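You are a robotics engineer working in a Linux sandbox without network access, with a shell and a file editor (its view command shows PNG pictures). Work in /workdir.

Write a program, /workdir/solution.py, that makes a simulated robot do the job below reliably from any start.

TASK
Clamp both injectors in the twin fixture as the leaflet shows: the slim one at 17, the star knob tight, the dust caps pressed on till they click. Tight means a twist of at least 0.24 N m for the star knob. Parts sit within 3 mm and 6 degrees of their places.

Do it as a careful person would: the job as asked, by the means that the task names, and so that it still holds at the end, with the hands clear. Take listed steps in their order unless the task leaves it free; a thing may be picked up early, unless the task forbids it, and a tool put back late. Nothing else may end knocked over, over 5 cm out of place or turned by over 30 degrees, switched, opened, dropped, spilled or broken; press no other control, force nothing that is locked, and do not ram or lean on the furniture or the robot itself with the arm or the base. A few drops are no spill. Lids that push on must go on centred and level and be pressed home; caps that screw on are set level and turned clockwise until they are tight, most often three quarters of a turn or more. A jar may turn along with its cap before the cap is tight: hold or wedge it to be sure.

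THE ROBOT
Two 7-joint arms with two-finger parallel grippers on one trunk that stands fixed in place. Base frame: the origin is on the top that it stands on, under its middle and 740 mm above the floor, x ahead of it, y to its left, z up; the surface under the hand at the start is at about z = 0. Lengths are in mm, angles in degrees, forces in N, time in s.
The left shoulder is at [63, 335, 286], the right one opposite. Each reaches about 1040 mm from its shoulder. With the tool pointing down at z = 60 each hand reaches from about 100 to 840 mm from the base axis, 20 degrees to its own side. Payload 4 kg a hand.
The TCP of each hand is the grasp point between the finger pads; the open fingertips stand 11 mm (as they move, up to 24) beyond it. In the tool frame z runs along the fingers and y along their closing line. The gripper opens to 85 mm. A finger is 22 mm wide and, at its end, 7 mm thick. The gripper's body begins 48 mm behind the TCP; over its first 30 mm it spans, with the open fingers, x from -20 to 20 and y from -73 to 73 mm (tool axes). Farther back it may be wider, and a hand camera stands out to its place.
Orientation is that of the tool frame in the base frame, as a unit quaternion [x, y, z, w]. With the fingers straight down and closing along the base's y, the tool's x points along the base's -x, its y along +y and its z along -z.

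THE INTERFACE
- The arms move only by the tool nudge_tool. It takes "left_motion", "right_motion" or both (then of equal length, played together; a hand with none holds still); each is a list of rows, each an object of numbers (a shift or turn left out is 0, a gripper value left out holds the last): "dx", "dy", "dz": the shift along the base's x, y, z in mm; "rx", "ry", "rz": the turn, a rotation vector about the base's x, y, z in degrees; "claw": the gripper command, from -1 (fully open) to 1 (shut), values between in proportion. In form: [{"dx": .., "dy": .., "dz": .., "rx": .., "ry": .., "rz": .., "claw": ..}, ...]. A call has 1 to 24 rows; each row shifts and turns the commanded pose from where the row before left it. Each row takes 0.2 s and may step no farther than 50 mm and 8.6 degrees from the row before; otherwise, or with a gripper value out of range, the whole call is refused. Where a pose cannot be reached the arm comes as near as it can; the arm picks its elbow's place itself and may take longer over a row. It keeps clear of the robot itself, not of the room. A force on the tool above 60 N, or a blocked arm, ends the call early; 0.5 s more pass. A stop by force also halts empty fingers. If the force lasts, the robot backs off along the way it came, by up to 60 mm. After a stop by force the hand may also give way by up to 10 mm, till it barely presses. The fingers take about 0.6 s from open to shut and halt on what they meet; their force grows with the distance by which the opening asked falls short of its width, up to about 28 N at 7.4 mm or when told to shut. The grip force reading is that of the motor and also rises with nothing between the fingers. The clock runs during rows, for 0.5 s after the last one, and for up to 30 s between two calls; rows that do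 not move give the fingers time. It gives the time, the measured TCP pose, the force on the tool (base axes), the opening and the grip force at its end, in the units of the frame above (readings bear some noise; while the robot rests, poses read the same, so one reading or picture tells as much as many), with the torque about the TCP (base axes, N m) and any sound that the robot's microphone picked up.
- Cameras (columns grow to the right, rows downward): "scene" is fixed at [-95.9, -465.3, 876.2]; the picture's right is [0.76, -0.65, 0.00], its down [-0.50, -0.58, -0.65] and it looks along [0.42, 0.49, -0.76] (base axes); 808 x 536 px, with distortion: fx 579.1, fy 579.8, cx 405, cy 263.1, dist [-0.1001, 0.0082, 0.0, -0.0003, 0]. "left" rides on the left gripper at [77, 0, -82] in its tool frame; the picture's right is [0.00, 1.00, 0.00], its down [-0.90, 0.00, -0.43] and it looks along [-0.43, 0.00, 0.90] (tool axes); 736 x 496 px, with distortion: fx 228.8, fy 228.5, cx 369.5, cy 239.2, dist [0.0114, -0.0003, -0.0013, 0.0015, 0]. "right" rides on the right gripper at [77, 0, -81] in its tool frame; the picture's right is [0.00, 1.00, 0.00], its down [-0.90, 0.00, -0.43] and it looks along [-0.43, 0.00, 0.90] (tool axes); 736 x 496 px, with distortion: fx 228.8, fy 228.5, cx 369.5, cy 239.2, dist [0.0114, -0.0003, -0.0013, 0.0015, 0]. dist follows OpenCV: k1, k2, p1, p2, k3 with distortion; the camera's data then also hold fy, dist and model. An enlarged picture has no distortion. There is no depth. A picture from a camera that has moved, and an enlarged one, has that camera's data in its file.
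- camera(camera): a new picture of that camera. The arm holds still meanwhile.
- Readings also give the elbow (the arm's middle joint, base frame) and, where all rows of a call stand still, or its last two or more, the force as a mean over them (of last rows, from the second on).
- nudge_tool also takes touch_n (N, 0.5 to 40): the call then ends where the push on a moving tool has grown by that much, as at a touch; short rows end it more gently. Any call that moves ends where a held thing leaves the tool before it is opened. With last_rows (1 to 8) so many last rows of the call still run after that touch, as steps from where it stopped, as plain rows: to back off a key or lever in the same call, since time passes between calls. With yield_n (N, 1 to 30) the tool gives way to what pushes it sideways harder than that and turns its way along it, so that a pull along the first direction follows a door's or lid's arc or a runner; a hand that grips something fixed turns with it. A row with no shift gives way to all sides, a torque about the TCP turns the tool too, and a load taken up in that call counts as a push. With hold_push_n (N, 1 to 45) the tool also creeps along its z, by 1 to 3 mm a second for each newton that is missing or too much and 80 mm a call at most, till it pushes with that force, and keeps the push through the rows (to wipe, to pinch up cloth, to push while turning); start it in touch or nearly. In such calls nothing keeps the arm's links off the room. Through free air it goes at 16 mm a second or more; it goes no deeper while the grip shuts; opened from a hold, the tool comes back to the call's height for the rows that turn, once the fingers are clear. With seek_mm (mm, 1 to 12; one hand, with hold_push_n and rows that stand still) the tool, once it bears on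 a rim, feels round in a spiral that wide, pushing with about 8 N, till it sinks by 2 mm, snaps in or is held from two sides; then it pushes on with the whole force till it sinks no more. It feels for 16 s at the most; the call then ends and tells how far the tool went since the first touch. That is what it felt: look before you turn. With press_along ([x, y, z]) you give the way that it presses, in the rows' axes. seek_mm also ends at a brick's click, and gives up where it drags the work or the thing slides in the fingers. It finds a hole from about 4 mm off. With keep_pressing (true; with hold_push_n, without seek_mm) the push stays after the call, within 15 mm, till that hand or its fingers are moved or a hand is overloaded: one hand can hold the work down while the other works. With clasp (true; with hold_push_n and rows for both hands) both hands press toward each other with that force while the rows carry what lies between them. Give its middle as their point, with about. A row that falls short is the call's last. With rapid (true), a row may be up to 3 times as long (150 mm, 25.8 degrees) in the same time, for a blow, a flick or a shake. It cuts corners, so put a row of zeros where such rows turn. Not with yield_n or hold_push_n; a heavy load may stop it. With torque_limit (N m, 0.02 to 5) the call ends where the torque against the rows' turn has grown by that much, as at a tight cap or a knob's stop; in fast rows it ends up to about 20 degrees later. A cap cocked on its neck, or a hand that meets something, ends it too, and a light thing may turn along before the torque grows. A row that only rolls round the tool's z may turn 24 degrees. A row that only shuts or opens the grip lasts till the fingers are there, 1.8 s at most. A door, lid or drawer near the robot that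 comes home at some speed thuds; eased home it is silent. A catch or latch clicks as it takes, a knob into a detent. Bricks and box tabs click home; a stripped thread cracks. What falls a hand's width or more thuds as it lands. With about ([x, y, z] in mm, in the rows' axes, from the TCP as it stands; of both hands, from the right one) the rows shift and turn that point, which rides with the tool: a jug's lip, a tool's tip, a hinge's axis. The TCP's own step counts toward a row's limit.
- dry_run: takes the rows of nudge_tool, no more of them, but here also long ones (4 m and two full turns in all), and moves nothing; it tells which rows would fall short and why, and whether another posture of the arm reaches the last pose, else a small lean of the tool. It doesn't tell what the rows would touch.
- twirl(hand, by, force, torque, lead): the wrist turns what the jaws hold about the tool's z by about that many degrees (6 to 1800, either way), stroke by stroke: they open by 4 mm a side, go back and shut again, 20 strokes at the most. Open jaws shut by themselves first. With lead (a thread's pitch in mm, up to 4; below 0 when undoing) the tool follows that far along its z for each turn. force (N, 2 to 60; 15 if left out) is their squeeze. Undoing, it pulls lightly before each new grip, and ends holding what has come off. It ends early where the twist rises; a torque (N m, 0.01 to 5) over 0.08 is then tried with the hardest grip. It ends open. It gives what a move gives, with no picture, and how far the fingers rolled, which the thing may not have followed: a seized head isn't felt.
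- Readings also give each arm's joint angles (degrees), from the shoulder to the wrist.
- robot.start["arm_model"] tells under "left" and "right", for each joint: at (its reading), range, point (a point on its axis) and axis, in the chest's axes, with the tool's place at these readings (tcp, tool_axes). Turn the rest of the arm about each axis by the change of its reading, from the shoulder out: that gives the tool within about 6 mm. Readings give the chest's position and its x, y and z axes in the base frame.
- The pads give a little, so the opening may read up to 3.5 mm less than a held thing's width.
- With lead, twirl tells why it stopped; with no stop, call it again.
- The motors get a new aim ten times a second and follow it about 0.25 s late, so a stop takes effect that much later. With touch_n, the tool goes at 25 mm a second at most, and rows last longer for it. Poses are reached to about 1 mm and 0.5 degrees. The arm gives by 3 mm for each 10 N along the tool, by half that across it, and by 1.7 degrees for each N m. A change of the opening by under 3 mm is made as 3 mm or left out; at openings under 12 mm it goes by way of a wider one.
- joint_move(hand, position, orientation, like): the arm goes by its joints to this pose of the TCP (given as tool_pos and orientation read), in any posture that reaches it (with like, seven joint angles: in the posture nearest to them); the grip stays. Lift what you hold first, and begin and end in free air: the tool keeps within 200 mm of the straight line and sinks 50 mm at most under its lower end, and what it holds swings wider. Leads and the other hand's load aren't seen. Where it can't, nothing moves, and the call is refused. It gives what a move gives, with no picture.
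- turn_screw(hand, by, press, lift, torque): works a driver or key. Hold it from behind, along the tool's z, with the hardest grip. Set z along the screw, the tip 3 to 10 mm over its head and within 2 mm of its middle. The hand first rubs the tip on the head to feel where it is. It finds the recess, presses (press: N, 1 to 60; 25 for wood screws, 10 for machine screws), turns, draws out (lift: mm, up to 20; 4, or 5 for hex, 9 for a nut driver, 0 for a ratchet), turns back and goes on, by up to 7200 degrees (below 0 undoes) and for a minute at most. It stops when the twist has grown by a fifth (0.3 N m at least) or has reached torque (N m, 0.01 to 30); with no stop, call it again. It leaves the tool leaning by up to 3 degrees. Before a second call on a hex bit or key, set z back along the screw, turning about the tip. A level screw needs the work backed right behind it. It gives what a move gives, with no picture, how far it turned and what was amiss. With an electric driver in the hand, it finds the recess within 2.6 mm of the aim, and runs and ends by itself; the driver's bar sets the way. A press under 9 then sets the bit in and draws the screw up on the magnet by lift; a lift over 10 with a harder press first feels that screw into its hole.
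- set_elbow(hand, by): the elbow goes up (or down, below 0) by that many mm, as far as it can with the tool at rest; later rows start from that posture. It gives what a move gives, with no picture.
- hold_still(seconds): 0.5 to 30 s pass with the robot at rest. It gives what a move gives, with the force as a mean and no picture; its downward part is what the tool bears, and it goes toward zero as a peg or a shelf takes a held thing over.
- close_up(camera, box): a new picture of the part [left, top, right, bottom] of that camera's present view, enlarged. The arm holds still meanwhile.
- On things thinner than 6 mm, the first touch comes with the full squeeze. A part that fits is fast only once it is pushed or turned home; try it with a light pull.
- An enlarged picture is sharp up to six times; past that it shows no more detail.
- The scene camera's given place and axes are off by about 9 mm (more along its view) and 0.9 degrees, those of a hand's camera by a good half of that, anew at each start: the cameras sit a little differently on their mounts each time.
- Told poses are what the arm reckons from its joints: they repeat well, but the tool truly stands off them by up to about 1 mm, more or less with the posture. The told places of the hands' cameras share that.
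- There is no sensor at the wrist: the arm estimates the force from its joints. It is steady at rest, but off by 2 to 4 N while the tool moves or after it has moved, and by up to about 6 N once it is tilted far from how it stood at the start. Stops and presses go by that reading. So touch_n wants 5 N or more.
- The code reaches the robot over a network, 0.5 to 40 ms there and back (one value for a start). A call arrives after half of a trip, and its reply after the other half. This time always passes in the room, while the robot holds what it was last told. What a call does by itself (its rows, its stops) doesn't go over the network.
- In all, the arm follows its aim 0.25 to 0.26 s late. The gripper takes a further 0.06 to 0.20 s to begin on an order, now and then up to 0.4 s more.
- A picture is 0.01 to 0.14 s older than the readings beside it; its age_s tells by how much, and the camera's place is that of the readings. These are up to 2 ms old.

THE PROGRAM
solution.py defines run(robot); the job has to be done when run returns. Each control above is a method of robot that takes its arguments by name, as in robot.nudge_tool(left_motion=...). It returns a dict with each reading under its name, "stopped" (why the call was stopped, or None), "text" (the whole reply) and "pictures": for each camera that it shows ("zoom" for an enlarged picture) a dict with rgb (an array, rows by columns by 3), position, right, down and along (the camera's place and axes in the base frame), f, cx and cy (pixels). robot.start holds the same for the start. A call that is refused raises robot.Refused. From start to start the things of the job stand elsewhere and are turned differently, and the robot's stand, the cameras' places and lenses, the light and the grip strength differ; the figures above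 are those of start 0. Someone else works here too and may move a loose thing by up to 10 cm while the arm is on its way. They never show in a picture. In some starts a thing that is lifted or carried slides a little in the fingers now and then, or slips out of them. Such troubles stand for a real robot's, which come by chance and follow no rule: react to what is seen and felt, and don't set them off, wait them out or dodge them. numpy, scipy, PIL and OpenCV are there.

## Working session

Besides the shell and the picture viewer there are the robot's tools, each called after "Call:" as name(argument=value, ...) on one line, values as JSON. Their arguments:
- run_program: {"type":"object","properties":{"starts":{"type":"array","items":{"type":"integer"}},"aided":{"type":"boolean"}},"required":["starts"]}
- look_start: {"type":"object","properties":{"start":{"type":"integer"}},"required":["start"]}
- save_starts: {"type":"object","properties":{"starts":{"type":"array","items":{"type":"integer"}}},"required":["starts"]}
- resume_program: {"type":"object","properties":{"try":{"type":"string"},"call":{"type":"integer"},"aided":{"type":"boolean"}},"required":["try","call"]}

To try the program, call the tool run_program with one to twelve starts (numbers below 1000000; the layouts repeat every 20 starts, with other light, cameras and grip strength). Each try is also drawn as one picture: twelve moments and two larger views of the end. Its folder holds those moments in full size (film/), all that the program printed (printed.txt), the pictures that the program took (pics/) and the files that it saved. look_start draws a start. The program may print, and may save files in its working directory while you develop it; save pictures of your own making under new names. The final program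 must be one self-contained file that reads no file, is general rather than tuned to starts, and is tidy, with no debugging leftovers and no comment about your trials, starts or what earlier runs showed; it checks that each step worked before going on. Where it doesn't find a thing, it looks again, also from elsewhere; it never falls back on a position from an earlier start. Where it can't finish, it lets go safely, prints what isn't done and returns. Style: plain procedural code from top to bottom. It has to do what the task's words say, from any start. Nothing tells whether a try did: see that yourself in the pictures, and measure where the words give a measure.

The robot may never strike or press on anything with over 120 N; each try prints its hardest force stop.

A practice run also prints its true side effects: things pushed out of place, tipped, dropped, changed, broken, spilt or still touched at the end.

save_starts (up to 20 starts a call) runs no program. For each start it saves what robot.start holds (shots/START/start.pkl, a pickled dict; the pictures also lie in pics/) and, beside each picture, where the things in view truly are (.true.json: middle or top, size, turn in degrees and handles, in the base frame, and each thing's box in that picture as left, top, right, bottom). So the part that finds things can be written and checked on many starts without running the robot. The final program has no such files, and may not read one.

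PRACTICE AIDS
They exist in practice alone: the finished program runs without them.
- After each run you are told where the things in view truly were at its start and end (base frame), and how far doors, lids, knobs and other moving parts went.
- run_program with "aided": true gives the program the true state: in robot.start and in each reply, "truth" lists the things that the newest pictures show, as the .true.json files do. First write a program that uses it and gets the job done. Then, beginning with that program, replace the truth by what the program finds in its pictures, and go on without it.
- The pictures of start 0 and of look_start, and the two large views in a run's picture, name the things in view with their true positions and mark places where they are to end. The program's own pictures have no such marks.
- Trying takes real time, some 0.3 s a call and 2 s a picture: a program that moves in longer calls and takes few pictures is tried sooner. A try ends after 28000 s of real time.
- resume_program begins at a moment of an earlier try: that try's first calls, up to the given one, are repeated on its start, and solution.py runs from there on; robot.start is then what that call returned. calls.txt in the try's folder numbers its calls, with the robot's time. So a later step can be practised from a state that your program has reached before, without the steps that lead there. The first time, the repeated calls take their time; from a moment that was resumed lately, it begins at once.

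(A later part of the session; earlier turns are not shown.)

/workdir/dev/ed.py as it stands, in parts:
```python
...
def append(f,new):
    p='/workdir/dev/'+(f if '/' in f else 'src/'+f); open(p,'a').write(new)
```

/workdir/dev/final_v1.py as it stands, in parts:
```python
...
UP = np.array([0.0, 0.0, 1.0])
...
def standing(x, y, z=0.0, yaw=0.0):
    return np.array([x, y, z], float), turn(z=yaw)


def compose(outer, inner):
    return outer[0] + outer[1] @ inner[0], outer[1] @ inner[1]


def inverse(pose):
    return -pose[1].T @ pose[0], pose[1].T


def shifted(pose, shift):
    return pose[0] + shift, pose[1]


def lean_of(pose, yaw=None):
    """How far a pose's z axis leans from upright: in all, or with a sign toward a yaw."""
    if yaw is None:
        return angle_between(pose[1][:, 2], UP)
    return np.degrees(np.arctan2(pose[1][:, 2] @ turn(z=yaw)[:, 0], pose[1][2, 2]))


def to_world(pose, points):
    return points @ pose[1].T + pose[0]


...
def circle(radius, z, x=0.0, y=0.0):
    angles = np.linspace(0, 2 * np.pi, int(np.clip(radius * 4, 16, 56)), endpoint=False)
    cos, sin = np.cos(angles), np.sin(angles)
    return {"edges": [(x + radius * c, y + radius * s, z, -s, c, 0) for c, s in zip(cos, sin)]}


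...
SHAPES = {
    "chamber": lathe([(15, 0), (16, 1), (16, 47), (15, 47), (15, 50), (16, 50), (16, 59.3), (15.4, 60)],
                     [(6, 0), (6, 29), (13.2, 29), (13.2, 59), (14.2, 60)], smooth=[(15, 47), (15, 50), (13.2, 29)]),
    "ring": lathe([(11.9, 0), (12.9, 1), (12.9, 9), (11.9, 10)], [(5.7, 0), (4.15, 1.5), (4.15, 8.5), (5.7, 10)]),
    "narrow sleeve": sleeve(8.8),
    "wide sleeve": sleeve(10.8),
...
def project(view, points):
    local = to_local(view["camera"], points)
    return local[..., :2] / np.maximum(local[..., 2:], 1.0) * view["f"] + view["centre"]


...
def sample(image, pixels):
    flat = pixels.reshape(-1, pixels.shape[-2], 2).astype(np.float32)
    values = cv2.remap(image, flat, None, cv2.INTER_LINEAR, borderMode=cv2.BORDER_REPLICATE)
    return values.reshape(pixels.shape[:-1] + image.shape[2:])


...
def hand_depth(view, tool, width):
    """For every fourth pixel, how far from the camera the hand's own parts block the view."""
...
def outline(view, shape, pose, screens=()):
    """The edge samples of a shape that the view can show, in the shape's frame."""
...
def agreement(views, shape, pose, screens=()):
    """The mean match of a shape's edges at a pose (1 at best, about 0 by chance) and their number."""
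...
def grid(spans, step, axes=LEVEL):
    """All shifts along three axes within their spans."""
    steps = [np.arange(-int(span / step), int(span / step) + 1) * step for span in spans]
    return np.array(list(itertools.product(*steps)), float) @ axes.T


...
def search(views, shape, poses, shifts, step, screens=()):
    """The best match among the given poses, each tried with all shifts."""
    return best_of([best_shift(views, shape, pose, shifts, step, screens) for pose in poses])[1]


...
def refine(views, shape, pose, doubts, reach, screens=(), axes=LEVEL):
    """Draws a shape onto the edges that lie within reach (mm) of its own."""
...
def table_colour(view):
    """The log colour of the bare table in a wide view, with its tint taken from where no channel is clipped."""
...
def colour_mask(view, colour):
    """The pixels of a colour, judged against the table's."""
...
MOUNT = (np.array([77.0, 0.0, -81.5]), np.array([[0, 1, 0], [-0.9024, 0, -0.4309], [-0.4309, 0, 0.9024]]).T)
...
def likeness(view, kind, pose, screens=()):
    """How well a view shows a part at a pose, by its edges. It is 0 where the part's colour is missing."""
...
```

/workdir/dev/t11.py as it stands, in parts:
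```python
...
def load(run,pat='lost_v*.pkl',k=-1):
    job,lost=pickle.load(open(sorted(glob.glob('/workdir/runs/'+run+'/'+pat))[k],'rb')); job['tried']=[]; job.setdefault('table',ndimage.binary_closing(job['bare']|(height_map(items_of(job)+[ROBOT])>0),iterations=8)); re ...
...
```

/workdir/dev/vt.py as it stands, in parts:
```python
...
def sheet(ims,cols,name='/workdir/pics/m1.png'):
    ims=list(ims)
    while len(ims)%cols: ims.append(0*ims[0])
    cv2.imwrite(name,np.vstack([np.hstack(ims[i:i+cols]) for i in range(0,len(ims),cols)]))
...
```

View /workdir/pics/m211.png

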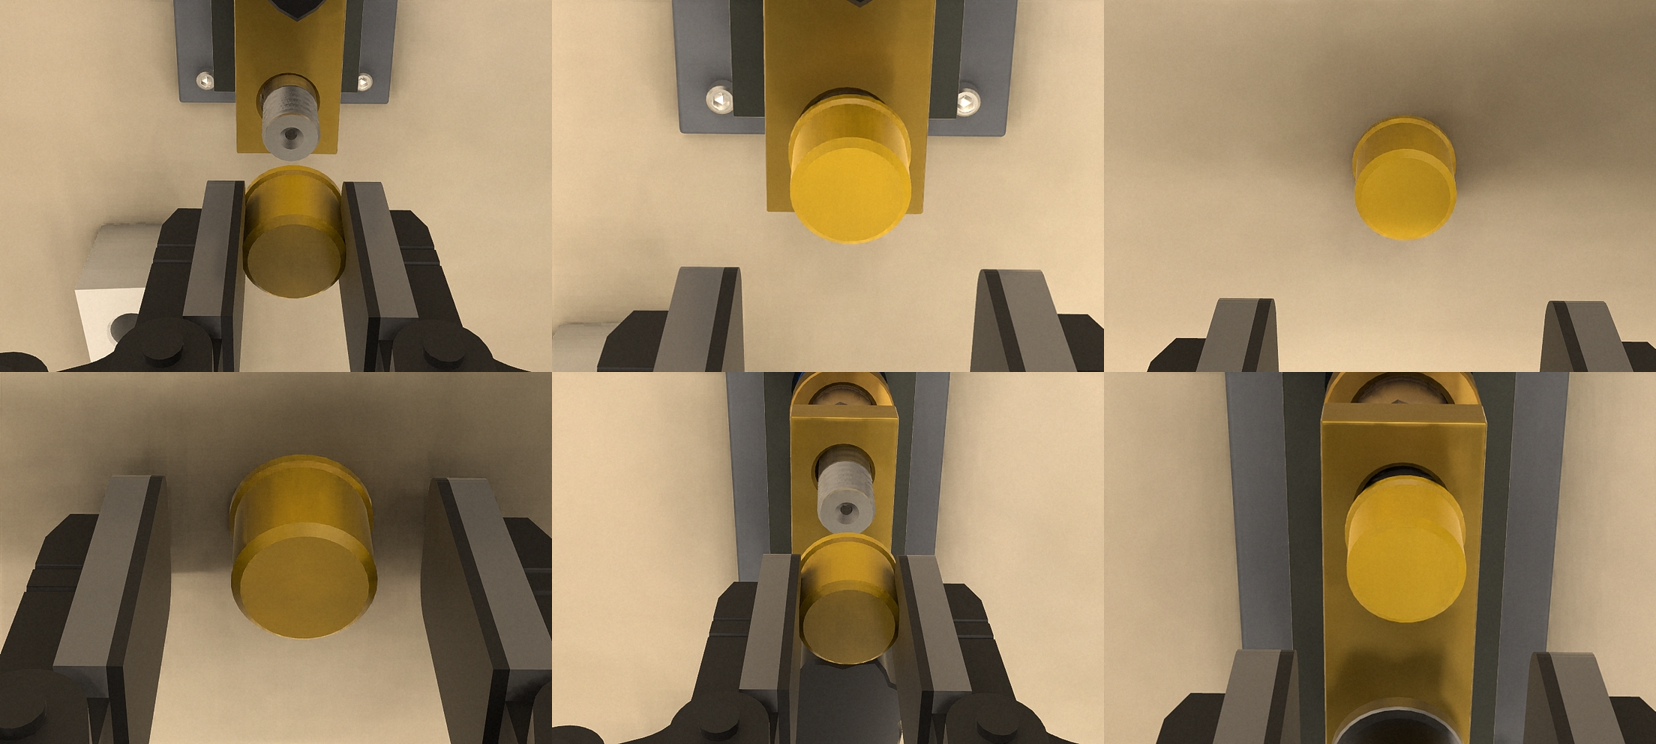

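Call:
run_program(starts=[213,214,215,217,218,219,220,229])

```text
start 213: the program ran to its end; ended at 797 s after 374 calls; force stops 0; side effects: none; picture: runs/032_start213/film.png
truly, at the start (base frame, mm): spray chamber middle [460.0, 103.0, 30.0], turned -118.0 degrees; nozzle seat ring middle [199.0, 257.0, 5.0], turned 1.0 degrees; narrow clamping sleeve middle [321.0, 291.0, 16.0], turned -176.0 degrees; slim injector middle [444.0, 367.0, 64.0], turned -76.0 degrees; spray chamber middle [466.0, 172.0, 30.0], turned 55.0 degrees; nozzle seat ring middle [221.0, 406.0, 5.0], turned -62.0 degrees; wide clamping sleeve middle [213.0, 69.0, 16.0], turned 103.0 degrees; thick injector middle [460.0, 301.0, 64.0], turned -76.0 degrees; clamp bridge middle [429.0, -141.0, 18.0], turned -85.0 degrees; clamp washer middle [325.0, -30.0, 14.0], turned -60.0 degrees; inlet dust cap middle [148.0, -189.0, 8.0], turned 53.0 degrees; inlet dust cap middle [251.0, -159.0, 8.0], turned -160.0 degrees; star knob middle [222.0, -25.0, 15.0], turned -92.0 degrees; washer perch middle [325.0, -30.0, 6.0], turned -60.0 degrees; clamp rest middle [429.0, -141.0, 7.0], turned -85.0 degrees; injector fixture leaflet middle [613.0, 158.0, 133.0], turned -93.0 degrees
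truly, at the end (base frame, mm): spray chamber middle [335.0, 197.0, 44.0], turned -59.0 degrees; nozzle seat ring middle [335.0, 197.0, 48.0], turned 117.0 degrees; narrow clamping sleeve middle [335.0, 197.0, 70.0], turned -147.0 degrees; slim injector middle [335.0, 196.0, 95.0], turned -111.0 degrees; spray chamber middle [335.0, 93.0, 44.0], turned 105.0 degrees; nozzle seat ring middle [334.0, 93.0, 48.0], turned 32.0 degrees; wide clamping sleeve middle [334.0, 93.0, 70.0], turned 33.0 degrees; thick injector middle [334.0, 93.0, 95.0], turned -110.0 degrees; clamp bridge middle [335.0, 144.0, 128.0], turned -90.0 degrees; clamp washer middle [335.0, 145.0, 135.0], turned 7.0 degrees; inlet dust cap middle [334.0, 93.0, 149.0], turned 143.0 degrees; inlet dust cap middle [335.0, 196.0, 149.0], turned -70.0 degrees; star knob middle [335.0, 145.0, 152.0], turned -94.0 degrees; square-bore drive hub middle [305.0, -575.0, 13.0], turned -78.0 degrees; spacer collar middle [275.0, -455.0, 5.0], turned -90.0 degrees
Both injectors are clamped, the knob is tight and both caps have clicked.

start 214: the program ran to its end; ended at 789 s after 373 calls; force stops 0; side effects: none; picture: runs/032_start214/film.png
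truly, at the start (base frame, mm): spray chamber middle [289.0, 474.0, 30.0], turned 7.0 degrees; nozzle seat ring middle [279.0, 284.0, 5.0], turned -164.0 degrees; narrow clamping sleeve middle [185.0, 11.0, 16.0], turned 39.0 degrees; slim injector middle [346.0, 318.0, 64.0], turned -61.0 degrees; spray chamber middle [473.0, 70.0, 30.0], turned -67.0 degrees; nozzle seat ring middle [452.0, 123.0, 5.0], turned -175.0 degrees; wide clamping sleeve middle [159.0, -164.0, 16.0], turned 141.0 degrees; thick injector middle [380.0, 259.0, 64.0], turned -61.0 degrees; clamp bridge middle [474.0, -139.0, 18.0], turned -88.0 degrees; clamp washer middle [260.0, -128.0, 14.0], turned -110.0 degrees; inlet dust cap middle [232.0, -343.0, 8.0], turned 37.0 degrees; inlet dust cap middle [385.0, -280.0, 8.0], turned -42.0 degrees; star knob middle [361.0, -211.0, 15.0], turned 145.0 degrees; injector rack middle [364.0, 287.0, 26.0], turned -61.0 degrees; injector fixture leaflet middle [629.0, 45.0, 133.0], turned -90.0 degrees; washer perch middle [260.0, -128.0, 6.0], turned -110.0 degrees
truly, at the end (base frame, mm): spray chamber middle [335.0, -7.0, 44.0], turned -13.0 degrees; nozzle seat ring middle [336.0, 97.0, 48.0], turned -42.0 degrees; narrow clamping sleeve middle [336.0, 97.0, 70.0], turned 29.0 degrees; slim injector middle [336.0, 97.0, 95.0], turned -109.0 degrees; spray chamber middle [335.0, 97.0, 44.0], turned -46.0 degrees; nozzle seat ring middle [335.0, -7.0, 48.0], turned -174.0 degrees; wide clamping sleeve middle [335.0, -7.0, 70.0], turned 72.0 degrees; thick injector middle [336.0, -7.0, 95.0], turned -110.0 degrees; clamp bridge middle [335.0, 45.0, 128.0], turned -90.0 degrees; clamp washer middle [335.0, 45.0, 135.0], turned -41.0 degrees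; inlet dust cap middle [336.0, -7.0, 149.0], turned -42.0 degrees; inlet dust cap middle [336.0, 97.0, 149.0], turned 39.0 degrees; star knob middle [335.0, 45.0, 152.0], turned 106.0 degrees; spacer collar middle [275.0, -555.0, 5.0], turned -90.0 degrees; square-bore drive hub middle [305.0, -675.0, 13.0], turned -78.0 degrees; thread guard cap middle [350.0, -550.0, 7.0], turned -90.0 degrees
Both injectors are clamped, the knob is tight and both caps have clicked.

start 215: the program ran to its end; ended at 865 s after 414 calls; force stops 0; side effects: none; picture: runs/032_start215/film.png
truly, at the start (base frame, mm): spray chamber middle [357.0, -30.0, 30.0], turned -65.0 degrees; nozzle seat ring middle [211.0, 256.0, 5.0], turned 30.0 degrees; narrow clamping sleeve middle [137.0, 158.0, 16.0], turned 14.0 degrees; slim injector middle [323.0, 265.0, 64.0], turned -65.0 degrees; spray chamber middle [187.0, 517.0, 30.0], turned -39.0 degrees; nozzle seat ring middle [175.0, 383.0, 5.0], turned -54.0 degrees; wide clamping sleeve middle [182.0, -371.0, 16.0], turned 8.0 degrees; thick injector middle [352.0, 203.0, 64.0], turned -65.0 degrees; clamp bridge middle [380.0, -187.0, 18.0], turned -86.0 degrees; clamp washer middle [132.0, -21.0, 14.0], turned -88.0 degrees; inlet dust cap middle [160.0, -166.0, 8.0], turned 154.0 degrees; inlet dust cap middle [114.0, -106.0, 8.0], turned 132.0 degrees; star knob middle [211.0, -213.0, 15.0], turned -66.0 degrees; injector fixture leaflet middle [520.0, 167.0, 133.0], turned -88.0 degrees; injector rack middle [338.0, 233.0, 26.0], turned -65.0 degrees; clamp rest middle [380.0, -187.0, 7.0], turned -86.0 degrees
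truly, at the end (base frame, mm): spray chamber middle [235.0, 147.0, 44.0], turned -6.0 degrees; nozzle seat ring middle [235.0, 146.0, 48.0], turned 63.0 degrees; narrow clamping sleeve middle [235.0, 146.0, 70.0], turned 144.0 degrees; slim injector middle [235.0, 146.0, 95.0], turned -110.0 degrees; spray chamber middle [235.0, 43.0, 44.0], turned -160.0 degrees; nozzle seat ring middle [235.0, 43.0, 48.0], turned 42.0 degrees; wide clamping sleeve middle [234.0, 43.0, 70.0], turned -43.0 degrees; thick injector middle [234.0, 43.0, 95.0], turned -90.0 degrees; clamp bridge middle [235.0, 95.0, 128.0], turned -90.0 degrees; clamp washer middle [235.0, 95.0, 135.0], turned -174.0 degrees; inlet dust cap middle [235.0, 146.0, 149.0], turned -116.0 degrees; inlet dust cap middle [234.0, 43.0, 149.0], turned -139.0 degrees; star knob middle [235.0, 95.0, 152.0], turned -94.0 degrees; square-bore drive hub middle [205.0, -625.0, 13.0], turned -78.0 degrees; spacer collar middle [175.0, -505.0, 5.0], turned -90.0 degrees; drive pin middle [325.0, -623.0, 26.0], turned -90.0 degrees
Both injectors are clamped, the knob is tight and both caps have clicked.

start 217: the program ran to its end; ended at 920 s after 422 calls; force stops 0; side effects: none; picture: runs/032_start217/film.png
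truly, at the start (base frame, mm): spray chamber middle [371.0, 244.0, 30.0], turned 94.0 degrees; nozzle seat ring middle [222.0, 325.0, 5.0], turned 9.0 degrees; narrow clamping sleeve middle [183.0, -140.0, 16.0], turned 143.0 degrees; slim injector middle [478.0, 314.0, 64.0], turned -113.0 degrees; spray chamber middle [205.0, 39.0, 30.0], turned 30.0 degrees; nozzle seat ring middle [321.0, 418.0, 5.0], turned -15.0 degrees; wide clamping sleeve middle [323.0, -306.0, 16.0], turned 73.0 degrees; thick injector middle [451.0, 252.0, 64.0], turned -113.0 degrees; clamp bridge middle [437.0, -35.0, 18.0], turned -82.0 degrees; clamp washer middle [250.0, -69.0, 14.0], turned -113.0 degrees; inlet dust cap middle [248.0, -178.0, 8.0], turned -7.0 degrees; inlet dust cap middle [453.0, -178.0, 8.0], turned -27.0 degrees; star knob middle [389.0, -157.0, 15.0], turned -38.0 degrees; clamp rest middle [437.0, -35.0, 7.0], turned -82.0 degrees; washer perch middle [250.0, -69.0, 6.0], turned -113.0 degrees; injector rack middle [464.0, 282.0, 26.0], turned -113.0 degrees
truly, at the end (base frame, mm): spray chamber middle [335.0, 43.0, 44.0], turned 143.0 degrees; nozzle seat ring middle [335.0, 147.0, 48.0], turned -107.0 degrees; narrow clamping sleeve middle [335.0, 147.0, 70.0], turned -106.0 degrees; slim injector middle [335.0, 147.0, 95.0], turned -91.0 degrees; spray chamber middle [335.0, 147.0, 44.0], turned 135.0 degrees; nozzle seat ring middle [334.0, 43.0, 48.0], turned -36.0 degrees; wide clamping sleeve middle [334.0, 43.0, 70.0], turned 94.0 degrees; thick injector middle [334.0, 43.0, 95.0], turned -94.0 degrees; clamp bridge middle [335.0, 95.0, 128.0], turned -90.0 degrees; clamp washer middle [335.0, 95.0, 135.0], turned 175.0 degrees; inlet dust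 cap middle [334.0, 43.0, 149.0], turned 82.0 degrees; inlet dust cap middle [335.0, 147.0, 149.0], turned 142.0 degrees; star knob middle [335.0, 95.0, 152.0], turned -51.0 degrees; square-bore drive hub middle [305.0, -625.0, 13.0], turned -78.0 degrees; spacer collar middle [275.0, -505.0, 5.0], turned -90.0 degrees; thread guard cap middle [350.0, -500.0, 7.0], turned -90.0 degrees
Both injectors are clamped, the knob is tight and both caps have clicked.

start 218: the program ran to its end; ended at 842 s after 397 calls; force stops 0; side effects: none; picture: runs/032_start218/film.png
truly, at the start (base frame, mm): spray chamber middle [257.0, 340.0, 30.0], turned 75.0 degrees; nozzle seat ring middle [388.0, 197.0, 5.0], turned -97.0 degrees; narrow clamping sleeve middle [316.0, 200.0, 16.0], turned -43.0 degrees; slim injector middle [366.0, 341.0, 64.0], turned -88.0 degrees; spray chamber middle [428.0, 458.0, 30.0], turned 87.0 degrees; nozzle seat ring middle [230.0, 242.0, 5.0], turned 62.0 degrees; wide clamping sleeve middle [441.0, -49.0, 16.0], turned -117.0 degrees; thick injector middle [369.0, 273.0, 64.0], turned -88.0 degrees; clamp bridge middle [479.0, -193.0, 18.0], turned -90.0 degrees; clamp washer middle [225.0, -71.0, 14.0], turned -123.0 degrees; inlet dust cap middle [112.0, -255.0, 8.0], turned -162.0 degrees; inlet dust cap middle [308.0, -160.0, 8.0], turned -152.0 degrees; star knob middle [298.0, -217.0, 15.0], turned -21.0 degrees; injector rack middle [368.0, 306.0, 26.0], turned -88.0 degrees; injector fixture leaflet middle [593.0, 129.0, 133.0], turned -90.0 degrees
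truly, at the end (base frame, mm): spray chamber middle [335.0, -7.0, 44.0], turned -75.0 degrees; nozzle seat ring middle [335.0, -7.0, 48.0], turned -147.0 degrees; narrow clamping sleeve middle [336.0, 97.0, 70.0], turned 168.0 degrees; slim injector middle [336.0, 97.0, 95.0], turned -78.0 degrees; spray chamber middle [335.0, 97.0, 44.0], turned 78.0 degrees; wide clamping sleeve middle [335.0, -7.0, 70.0], turned -47.0 degrees; thick injector middle [336.0, -7.0, 95.0], turned 151.0 degrees; clamp bridge middle [335.0, 45.0, 128.0], turned 90.0 degrees; clamp washer middle [335.0, 45.0, 135.0], turned -161.0 degrees; inlet dust cap middle [336.0, -7.0, 149.0], turned 40.0 degrees; star knob middle [335.0, 45.0, 152.0], turned -30.0 degrees; spacer collar middle [275.0, -555.0, 5.0], turned -90.0 degrees; square-bore drive hub middle [305.0, -675.0, 13.0], turned -78.0 degrees; thread guard cap middle [350.0, -550.0, 7.0], turned -90.0 degrees
Both injectors are clamped, the knob is tight and both caps have clicked.

start 219: the program ran to its end; ended at 801 s after 371 calls; force stops 0; side effects: none; picture: runs/032_start219/film.png
truly, at the start (base frame, mm): spray chamber middle [435.0, 183.0, 30.0], turned -55.0 degrees; nozzle seat ring middle [233.0, 142.0, 5.0], turned 89.0 degrees; narrow clamping sleeve middle [163.0, -96.0, 16.0], turned -88.0 degrees; slim injector middle [388.0, 366.0, 64.0], turned -78.0 degrees; spray chamber middle [287.0, 435.0, 30.0], turned -157.0 degrees; nozzle seat ring middle [161.0, 233.0, 5.0], turned -47.0 degrees; wide clamping sleeve middle [115.0, -163.0, 16.0], turned -153.0 degrees; thick injector middle [402.0, 300.0, 64.0], turned -78.0 degrees; clamp bridge middle [463.0, -190.0, 18.0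], turned -98.0 degrees; clamp washer middle [358.0, -69.0, 14.0], turned -110.0 degrees; inlet dust cap middle [90.0, -251.0, 8.0], turned -20.0 degrees; inlet dust cap middle [386.0, -210.0, 8.0], turned -105.0 degrees; star knob middle [306.0, -148.0, 15.0], turned -169.0 degrees; washer perch middle [358.0, -69.0, 6.0], turned -110.0 degrees; clamp rest middle [463.0, -190.0, 7.0], turned -98.0 degrees; injector fixture leaflet middle [628.0, 132.0, 133.0], turned -90.0 degrees
truly, at the end (base frame, mm): spray chamber middle [335.0, 147.0, 44.0], turned -4.0 degrees; nozzle seat ring middle [335.0, 146.0, 48.0], turned -14.0 degrees; narrow clamping sleeve middle [335.0, 146.0, 70.0], turned 172.0 degrees; slim injector middle [335.0, 146.0, 95.0], turned -90.0 degrees; spray chamber middle [335.0, 43.0, 44.0], turned 171.0 degrees; nozzle seat ring middle [335.0, 43.0, 48.0], turned -163.0 degrees; wide clamping sleeve middle [335.0, 43.0, 70.0], turned -62.0 degrees; thick injector middle [336.0, 42.0, 95.0], turned -110.0 degrees; clamp bridge middle [335.0, 95.0, 128.0], turned 90.0 degrees; clamp washer middle [335.0, 95.0, 135.0], turned -140.0 degrees; inlet dust cap middle [336.0, 42.0, 149.0], turned -170.0 degrees; inlet dust cap middle [335.0, 146.0, 149.0], turned -15.0 degrees; star knob middle [335.0, 95.0, 152.0], turned -156.0 degrees; square-bore drive hub middle [305.0, -625.0, 13.0], turned -78.0 degrees; spacer collar middle [275.0, -505.0, 5.0], turned -90.0 degrees; thread guard cap middle [350.0, -500.0, 7.0], turned -90.0 degrees
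Both injectors are clamped, the knob is tight and both caps have clicked.

start 220: the program ran to its end; ended at 830 s after 382 calls; force stops 0; side effects: none; picture: runs/032_start220/film.png
truly, at the start (base frame, mm): spray chamber middle [438.0, -53.0, 30.0], turned -85.0 degrees; nozzle seat ring middle [201.0, 387.0, 5.0], turned 33.0 degrees; narrow clamping sleeve middle [171.0, -96.0, 16.0], turned 132.0 degrees; slim injector middle [301.0, 367.0, 64.0], turned -80.0 degrees; spray chamber middle [446.0, 49.0, 30.0], turned -136.0 degrees; nozzle seat ring middle [416.0, 148.0, 5.0], turned 167.0 degrees; wide clamping sleeve middle [234.0, -213.0, 16.0], turned -107.0 degrees; thick injector middle [313.0, 300.0, 64.0], turned -80.0 degrees; clamp bridge middle [462.0, -222.0, 18.0], turned -79.0 degrees; clamp washer middle [361.0, -135.0, 14.0], turned -87.0 degrees; inlet dust cap middle [293.0, -279.0, 8.0], turned -136.0 degrees; inlet dust cap middle [319.0, -210.0, 8.0], turned -126.0 degrees; star knob middle [378.0, -209.0, 15.0], turned 141.0 degrees; injector fixture leaflet middle [624.0, 45.0, 133.0], turned -89.0 degrees; clamp rest middle [462.0, -222.0, 7.0], turned -79.0 degrees; washer perch middle [361.0, -135.0, 6.0], turned -87.0 degrees
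truly, at the end (base frame, mm): spray chamber middle [335.0, 97.0, 44.0], turned 97.0 degrees; nozzle seat ring middle [335.0, -7.0, 48.0], turned 141.0 degrees; narrow clamping sleeve middle [335.0, 97.0, 70.0], turned -113.0 degrees; slim injector middle [336.0, 97.0, 95.0], turned -89.0 degrees; spray chamber middle [335.0, -7.0, 44.0], turned 44.0 degrees; nozzle seat ring middle [335.0, 97.0, 48.0], turned 90.0 degrees; wide clamping sleeve middle [335.0, -7.0, 70.0], turned 135.0 degrees; thick injector middle [336.0, -7.0, 95.0], turned 169.0 degrees; clamp bridge middle [335.0, 45.0, 128.0], turned 90.0 degrees; clamp washer middle [335.0, 45.0, 135.0], turned -153.0 degrees; inlet dust cap middle [336.0, -7.0, 149.0], turned -167.0 degrees; inlet dust cap middle [336.0, 97.0, 149.0], turned -85.0 degrees; star knob middle [335.0, 45.0, 152.0], turned 179.0 degrees; spacer collar middle [275.0, -555.0, 5.0], turned -90.0 degrees; square-bore drive hub middle [305.0, -675.0, 13.0], turned -78.0 degrees; thread guard cap middle [350.0, -550.0, 7.0], turned -90.0 degrees
Both injectors are clamped, the knob is tight and both caps have clicked.

start 229: the program ran to its end; ended at 878 s after 412 calls; force stops 0; side effects: none; picture: runs/032_start229/film.png
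truly, at the start (base frame, mm): spray chamber middle [163.0, -35.0, 30.0], turned 105.0 degrees; nozzle seat ring middle [436.0, 249.0, 5.0], turned -143.0 degrees; narrow clamping sleeve middle [77.0, -431.0, 16.0], turned 89.0 degrees; slim injector middle [325.0, 177.0, 64.0], turned -91.0 degrees; spray chamber middle [422.0, 17.0, 30.0], turned 142.0 degrees; nozzle seat ring middle [226.0, 129.0, 5.0], turned 131.0 degrees; thick injector middle [323.0, 109.0, 64.0], turned -91.0 degrees; clamp bridge middle [398.0, -196.0, 18.0], turned -79.0 degrees; clamp washer middle [310.0, -251.0, 14.0], turned -90.0 degrees; inlet dust cap middle [156.0, -472.0, 8.0], turned -86.0 degrees; inlet dust cap middle [241.0, -403.0, 8.0], turned 8.0 degrees; star knob middle [296.0, -321.0, 15.0], turned 54.0 degrees; injector fixture leaflet middle [562.0, -104.0, 133.0], turned -90.0 degrees; injector rack middle [324.0, 142.0, 26.0], turned -91.0 degrees; drive pin middle [375.0, -647.0, 26.0], turned -90.0 degrees; drive pin middle [375.0, -689.0, 26.0], turned -90.0 degrees
truly, at the end (base frame, mm): spray chamber middle [285.0, -107.0, 44.0], turned 78.0 degrees; nozzle seat ring middle [285.0, -108.0, 48.0], turned -91.0 degrees; narrow clamping sleeve middle [285.0, -4.0, 70.0], turned 119.0 degrees; slim injector middle [285.0, -4.0, 95.0], turned -129.0 degrees; spray chamber middle [285.0, -3.0, 44.0], turned -44.0 degrees; nozzle seat ring middle [285.0, -4.0, 48.0], turned -115.0 degrees; wide clamping sleeve middle [286.0, -108.0, 70.0], turned 59.0 degrees; thick injector middle [286.0, -108.0, 95.0], turned -125.0 degrees; clamp bridge middle [285.0, -55.0, 128.0], turned 90.0 degrees; clamp washer middle [285.0, -55.0, 135.0], turned -140.0 degrees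; inlet dust cap middle [286.0, -108.0, 149.0], turned -115.0 degrees; inlet dust cap middle [285.0, -4.0, 149.0], turned -42.0 degrees; star knob middle [285.0, -55.0, 152.0], turned 41.0 degrees; spacer collar middle [225.0, -655.0, 5.0], turned -90.0 degrees; thread guard cap middle [300.0, -650.0, 7.0], turned -90.0 degrees; square-bore drive hub middle [255.0, -775.0, 13.0], turned -78.0 degrees
Both injectors are clamped, the knob is tight and both caps have clicked.
```

```bash
cd /workdir; python3 - <<'E'
import glob,json,numpy as np
for d in sorted(glob.glob('runs/03[12]_start*')):
    fs=sorted(glob.glob(d+'/pics/*_zoom.json'))
    info=[json.load(open(f)) for f in fs]
    f0=min(i['f'] if 'f' in i else i['fx'] for i in info)
    wide=[(f.split('/')[-1][:3],np.round(i['position']).astype(int).tolist()) for f,i in zip(fs,info) if (i.get('f') or i['fx'])<f0*1.08]
    print(d[5:],len(fs),len(wide),wide[9:])
print(info[0])
E
cat runs/032_start218/printed.txt; head -5 runs/032_start218/calls.txt
```

```text
031_start203 79 10 [('195', [106, 41, 380])]
031_start204 78 10 [('185', [378, 565, 380])]
031_start205 73 9 []
031_start206 84 11 [('146', [356, 199, 402]), ('199', [346, 228, 401])]
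031_start207 77 9 []
031_start210 81 10 [('169', [427, 105, 383])]
031_start211 87 10 [('205', [178, -8, 379])]
031_start212 73 9 []
032_start213 76 9 []
032_start214 73 9 []
032_start215 82 10 [('154', [210, 282, 380])]
032_start217 81 10 [('100', [221, 19, 379])]
032_start218 79 9 []
032_start219 73 9 []
032_start220 77 9 []
032_start229 81 10 [('250', [123, -150, 366])]
{'position': [455.8, 170.2, 421.3], 'right': [-0.0023, -1.0, 0.0086], 'down': [-0.9046, 0.0058, 0.4262], 'along': [-0.4262, -0.0069, -0.9046], 'f': 232.8, 'cx': 371.7, 'cy': 239.8, 'age_s': 0.123}
Both injectors are clamped, the knob is tight and both caps have clicked.
1 7.4 s joint_move
2 14.9 s joint_move
3 14.9 s dry_run
4 16.7 s nudge_tool
5 16.7 s close_up
```

```bash
cd /workdir; cat > dev/sheet.py <<'E'
from PIL import Image, ImageDraw
import glob,sys
run,first,last=sys.argv[1],int(sys.argv[2]),int(sys.argv[3])
fs=sorted(glob.glob('/workdir/runs/%s/pics/*_zoom.png'%run))[first:last]
w,h,c=200,135,9
m=Image.new('RGB',(w*c,h*((len(fs)+c-1)//c)))
for i,f in enumerate(fs):
    im=Image.open(f).convert('RGB').resize((w,h),Image.LANCZOS); ImageDraw.Draw(im).text((2,2),f.split('/')[-1][:3],fill=(255,0,255))
    m.paste(im,(w*(i%c),h*(i//c)))
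m.save('/workdir/pics/sheet.png')
E
python3 dev/sheet.py 032_start218 21 200
```

```text
(no output)
```

View /workdir/pics/sheet.png

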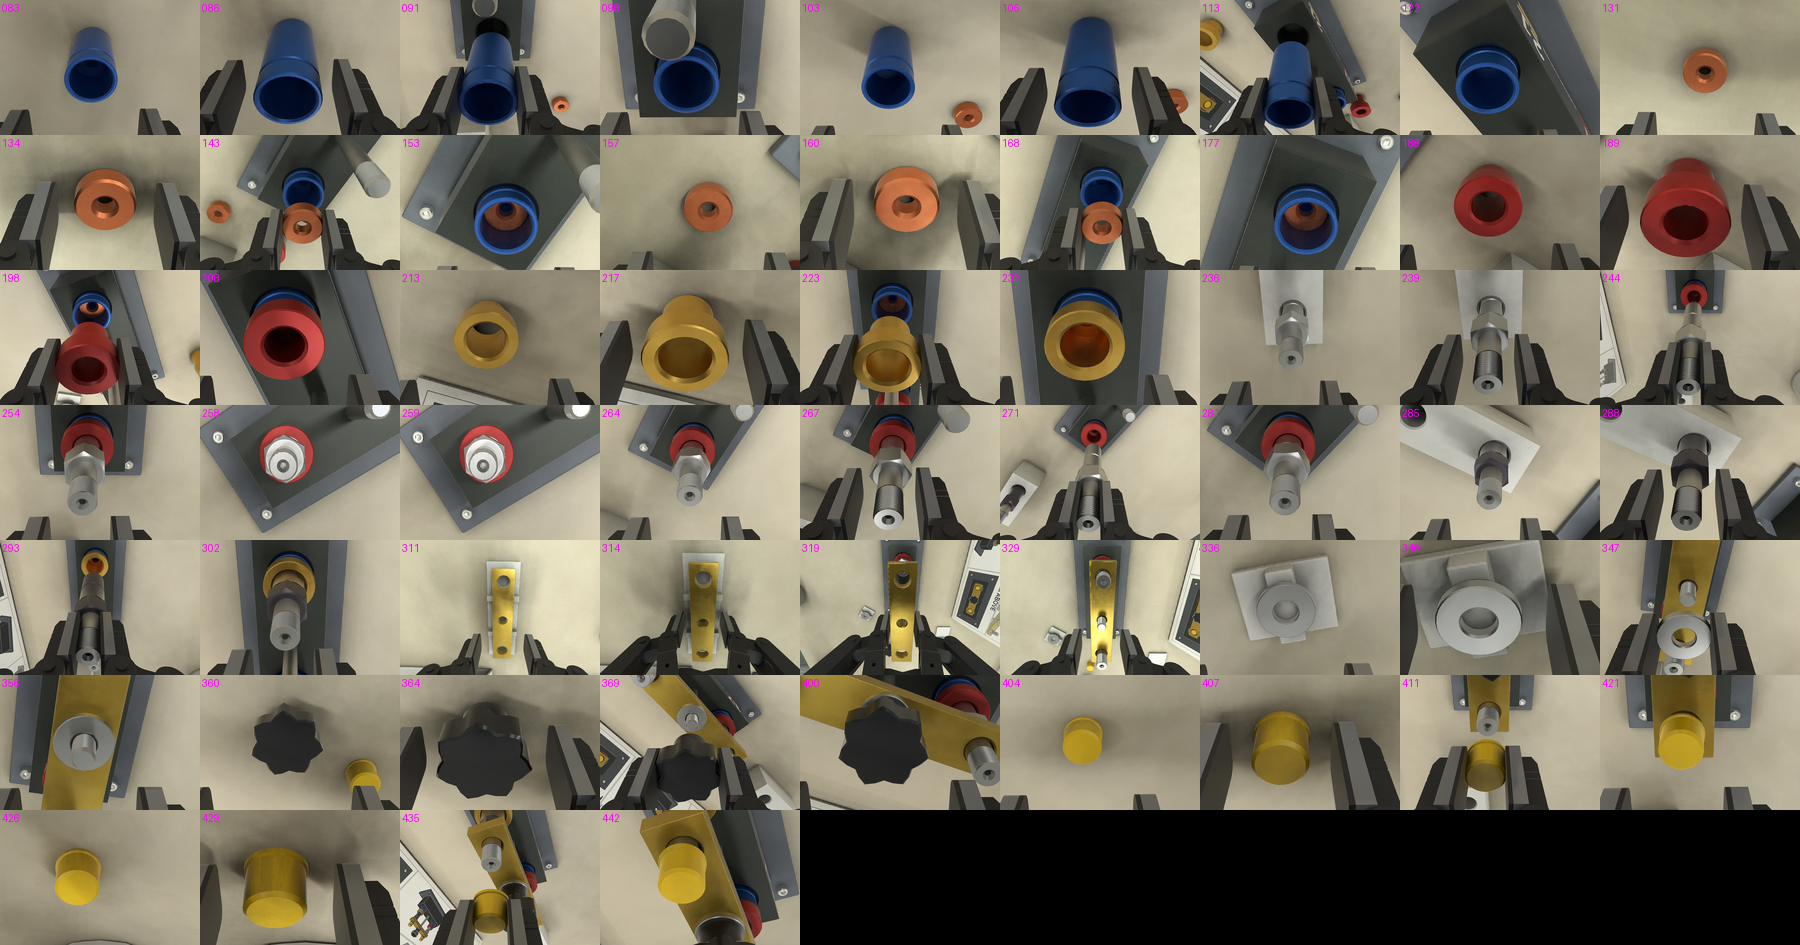

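```bash
cd /workdir; python3 - <<'E'
from PIL import Image, ImageDraw
import glob
ev=[('031_start203','195'),('031_start204','185'),('031_start206','146'),('031_start206','199'),('031_start210','169'),('031_start211','205'),('032_start215','154'),('032_start217','100'),('032_start229','250')]
w,h=200,135
m=Image.new('RGB',(w*9,h*len(ev)))
for r,(run,n) in enumerate(ev):
    fs=sorted(glob.glob('runs/%s/pics/*_zoom.png'%run)); k=[i for i,f in enumerate(fs) if f.split('/')[-1][:3]==n][0]
    for c,f in enumerate(fs[k-5:k+4]):
        im=Image.open(f).convert('RGB').resize((w,h),Image.LANCZOS); ImageDraw.Draw(im).text((2,2),run[-3:]+' '+f.split('/')[-1][:3],fill=(255,0,255))
        m.paste(im,(w*c,h*r))
m.save('pics/sheet2.png')
E
cat dev/t11.py | head -40
```

```text
# offline: plans for given fallen poses
exec(open('/workdir/dev/vt.py').read())
can_visit=lambda *a:True; make_way_for=lambda *a:None
def load(run,pat='lost_v*.pkl',k=-1):
    job,lost=pickle.load(open(sorted(glob.glob('/workdir/runs/'+run+'/'+pat))[k],'rb')); job['tried']=[]; job.setdefault('table',ndimage.binary_closing(job['bare']|(height_map(items_of(job)+[ROBOT])>0),iterations=8)); return job,lost
def show(p): return p and (p['hand'],round(p['cost']),{k:(round(v) if k!='endwise' else v) for k,v in p['grip'].items()},'end',arm_coordinates(p['hand'],p['end']).round(),p['target'] and (p['target'][0].round(),round(lean_of(p['target']))))
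def attempt(job,kind,pose,place,quiet=False):
    th={'kind':kind,'pose':pose,'fell':True}; job=dict(job,things=job['things']+[th],tried=[])
    for i in range(4):
        t0=time.time(); p=plan_carry(job,th,place)
        if not quiet: print('  ',show(p),'%.1fs'%(time.time()-t0))
        if not p:
            t0=time.time(); r=plan_push(job,th)
            if not quiet: print('   push',r and (r[0],r[1][0].round(),r[2][0].round(),arm_coordinates(r[0],r[1]).round()),'%.1fs'%(time.time()-t0))
            if r: return -2
        if not p or p['target'] is None: return (i+1) if p else 0
        th['pose']=p['target']
    return -1
if len(sys.argv)==1:
  for run,kind,xy,yaw,lean,place in (('019_start60','thick injector',(120,325),-104,88,-52),('019_start64','slim injector',(238,429),-21,88,52),('019_start61','thick injector',(431,161),91,88,-52),('019_start61','thick injector',(431,161),-89,88,-52),('019_start63','chamber',(62,7),108,90,52)):
    job,lost=load(run,k=-1 if run!='019_start64' else 4); job['things']=[t for t in job['things'] if t['kind']!=kind or 'seated' in t]
    print(run,kind); attempt(job,kind,resting(kind,turn(z=yaw)@turn(y=lean),np.array([*xy,0.])),place)
```

View /workdir/pics/sheet2.png

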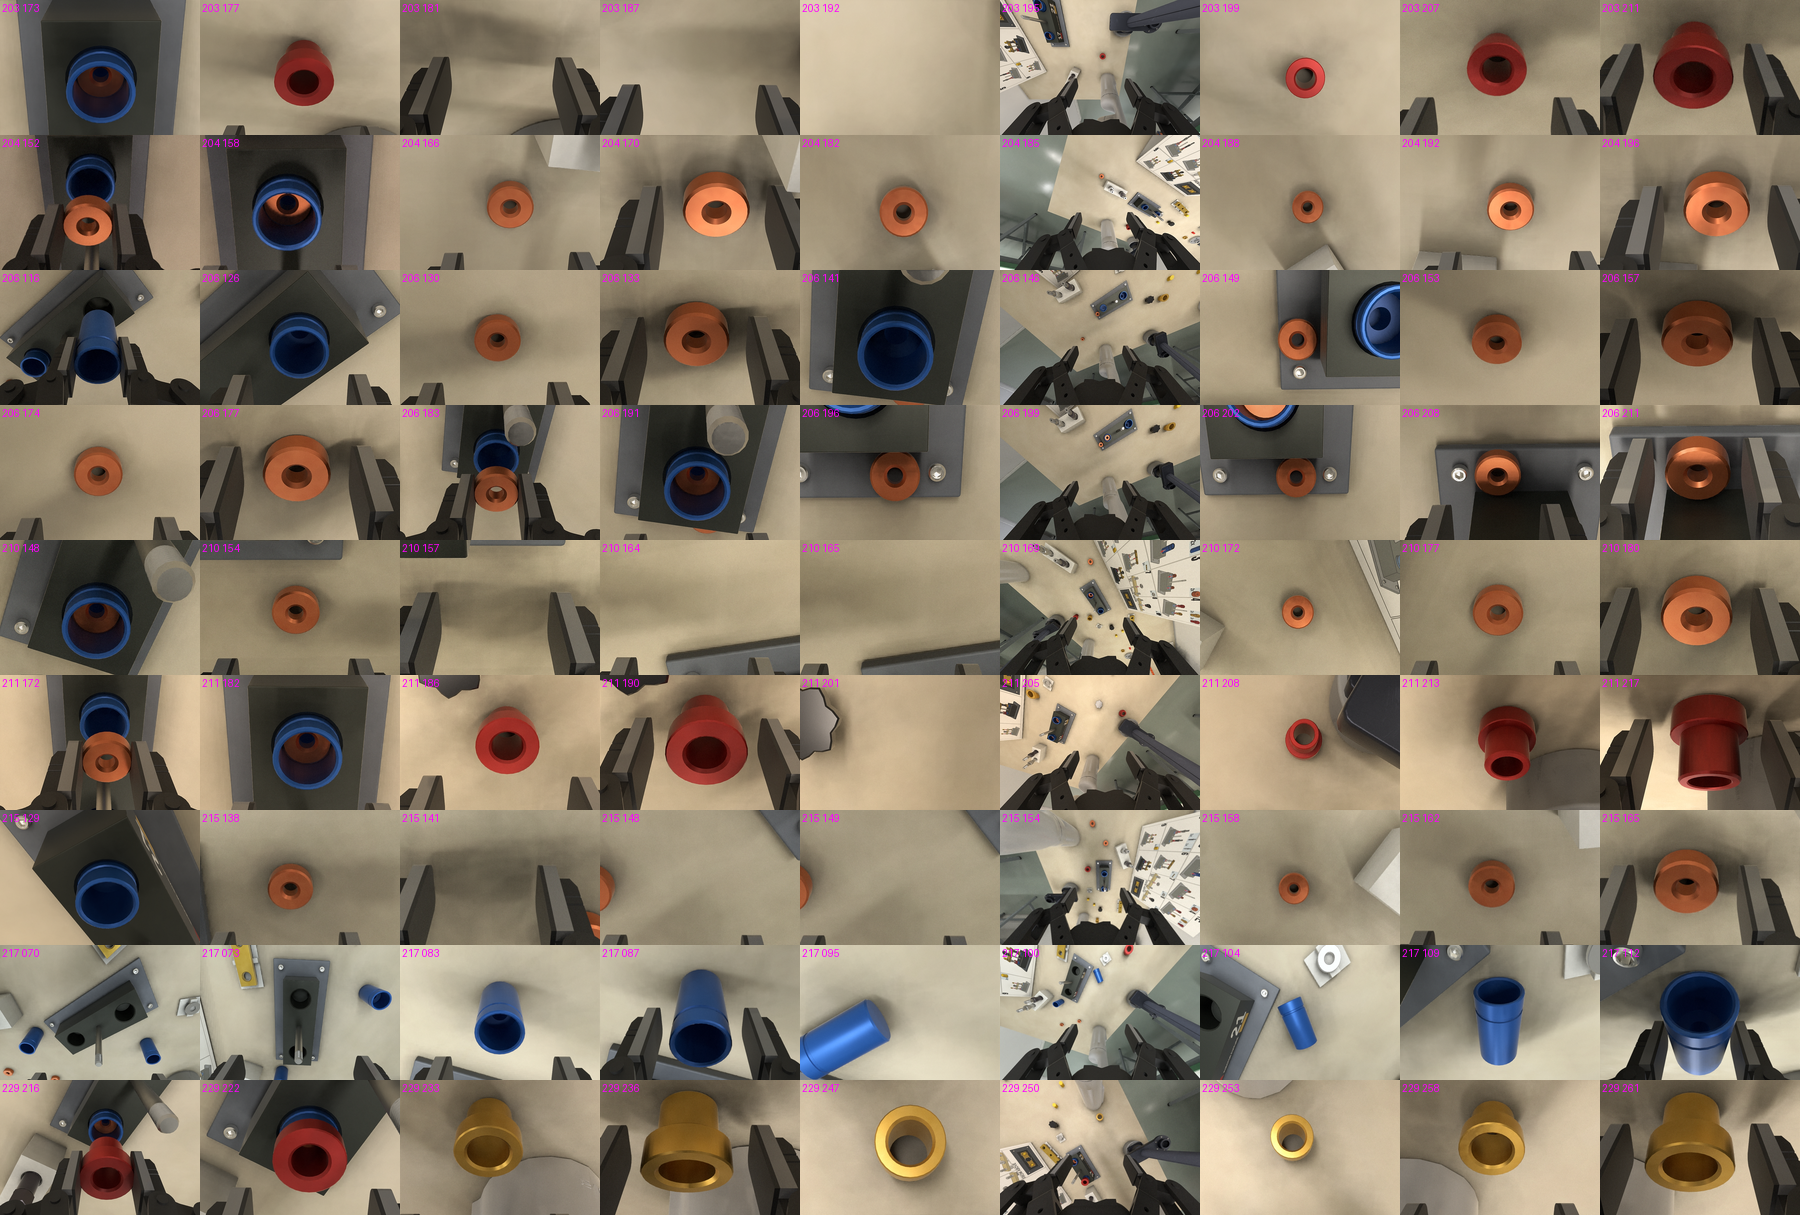

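```bash
cd /workdir; cat > dev/t20.py <<'E'
import sys,json,glob
exec(open('/workdir/dev/final_v1.py').read())
from PIL import Image
def load(run,n):
    f='/workdir/runs/%s/pics/%s_zoom'%(run,n); p=json.load(open(f+'.json')); rgb=np.array(Image.open(f+'.png').convert('RGB'))
    axes=Rotation.from_matrix(np.array([p['right'],p['down'],p['along']]).T).as_matrix()
    cam=(np.array(p['position']),axes); tool=compose(cam,inverse(MOUNT))
    v={'rgb':rgb,'fields':{},'log':np.log(cv2.GaussianBlur(rgb.astype(np.float32),(0,0),0.8)+25),'camera':cam,'f':p['f'],'centre':np.array([p['cx'],p['cy']]),'tool':tool}
    v['depth']=hand_depth(v,tool,23)
    return v
run='032_start218'
w=load(run,sorted(glob.glob('/workdir/runs/%s/pics/*_zoom.png'%run))[0].split('/')[-1][:3]); tab=table_colour(w); print(np.exp(tab))
ims=[]
for n in ('254','258','259','264','281'):
    v=load(run,n); v['table']=tab
    seat=standing(335.5,97,35)
    def scr(p): return [(SHAPES['narrow sleeve'],shifted(p,19*UP)),(SHAPES['chamber'],shifted(p,-21*UP))]
    sh=SHAPES['slim injector']
    pose=search([v],sh,[seat],grid((9,9,9),0.7),0.7,scr(seat))
    pose=refine([v],sh,pose,(2,2,2,1,1,0),0.9,scr(pose))
    spots=outline(v,sh,pose,scr(pose))[:,:3]
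    share=sample(cv2.dilate(colour_mask(v,'covered'),np.ones((9,9))),project(v,to_world(pose,spots))).mean()
    print(n,pose[0].round(1),round(lean_of(pose),1),agreement([v],sh,pose,scr(pose)),round(share,2),round(likeness(v,'slim injector',pose,scr(pose)),2))
    im=v['rgb'].copy()
    for x,y in project(v,to_world(pose,spots)): cv2.circle(im,(int(round(x)),int(round(y))),1,(0,255,0),-1)
    ims.append(im)
Image.fromarray(np.vstack([np.hstack(ims[:2]),np.hstack([ims[3],ims[4]])])).save('/workdir/pics/m1.png')
E
python3 dev/t20.py
```

```text
[182.73479 174.89554 152.25507]
254 [344.1  91.   43.9] 0.2 (np.float64(0.4077450851363493), 170) 0.96 0.53
258 [341.9 101.9  26.7] 0.3 (np.float64(0.31142178430252865), 151) 1.0 0.4
259 [342.8 102.1  27.3] 0.2 (np.float64(0.295615826861353), 153) 1.0 0.38
264 [344.2  99.   35.7] 0.2 (np.float64(0.3470287794033691), 169) 0.95 0.45
281 [344.3  99.   39.2] 0.2 (np.float64(0.36589665761037404), 172) 0.97 0.48
```

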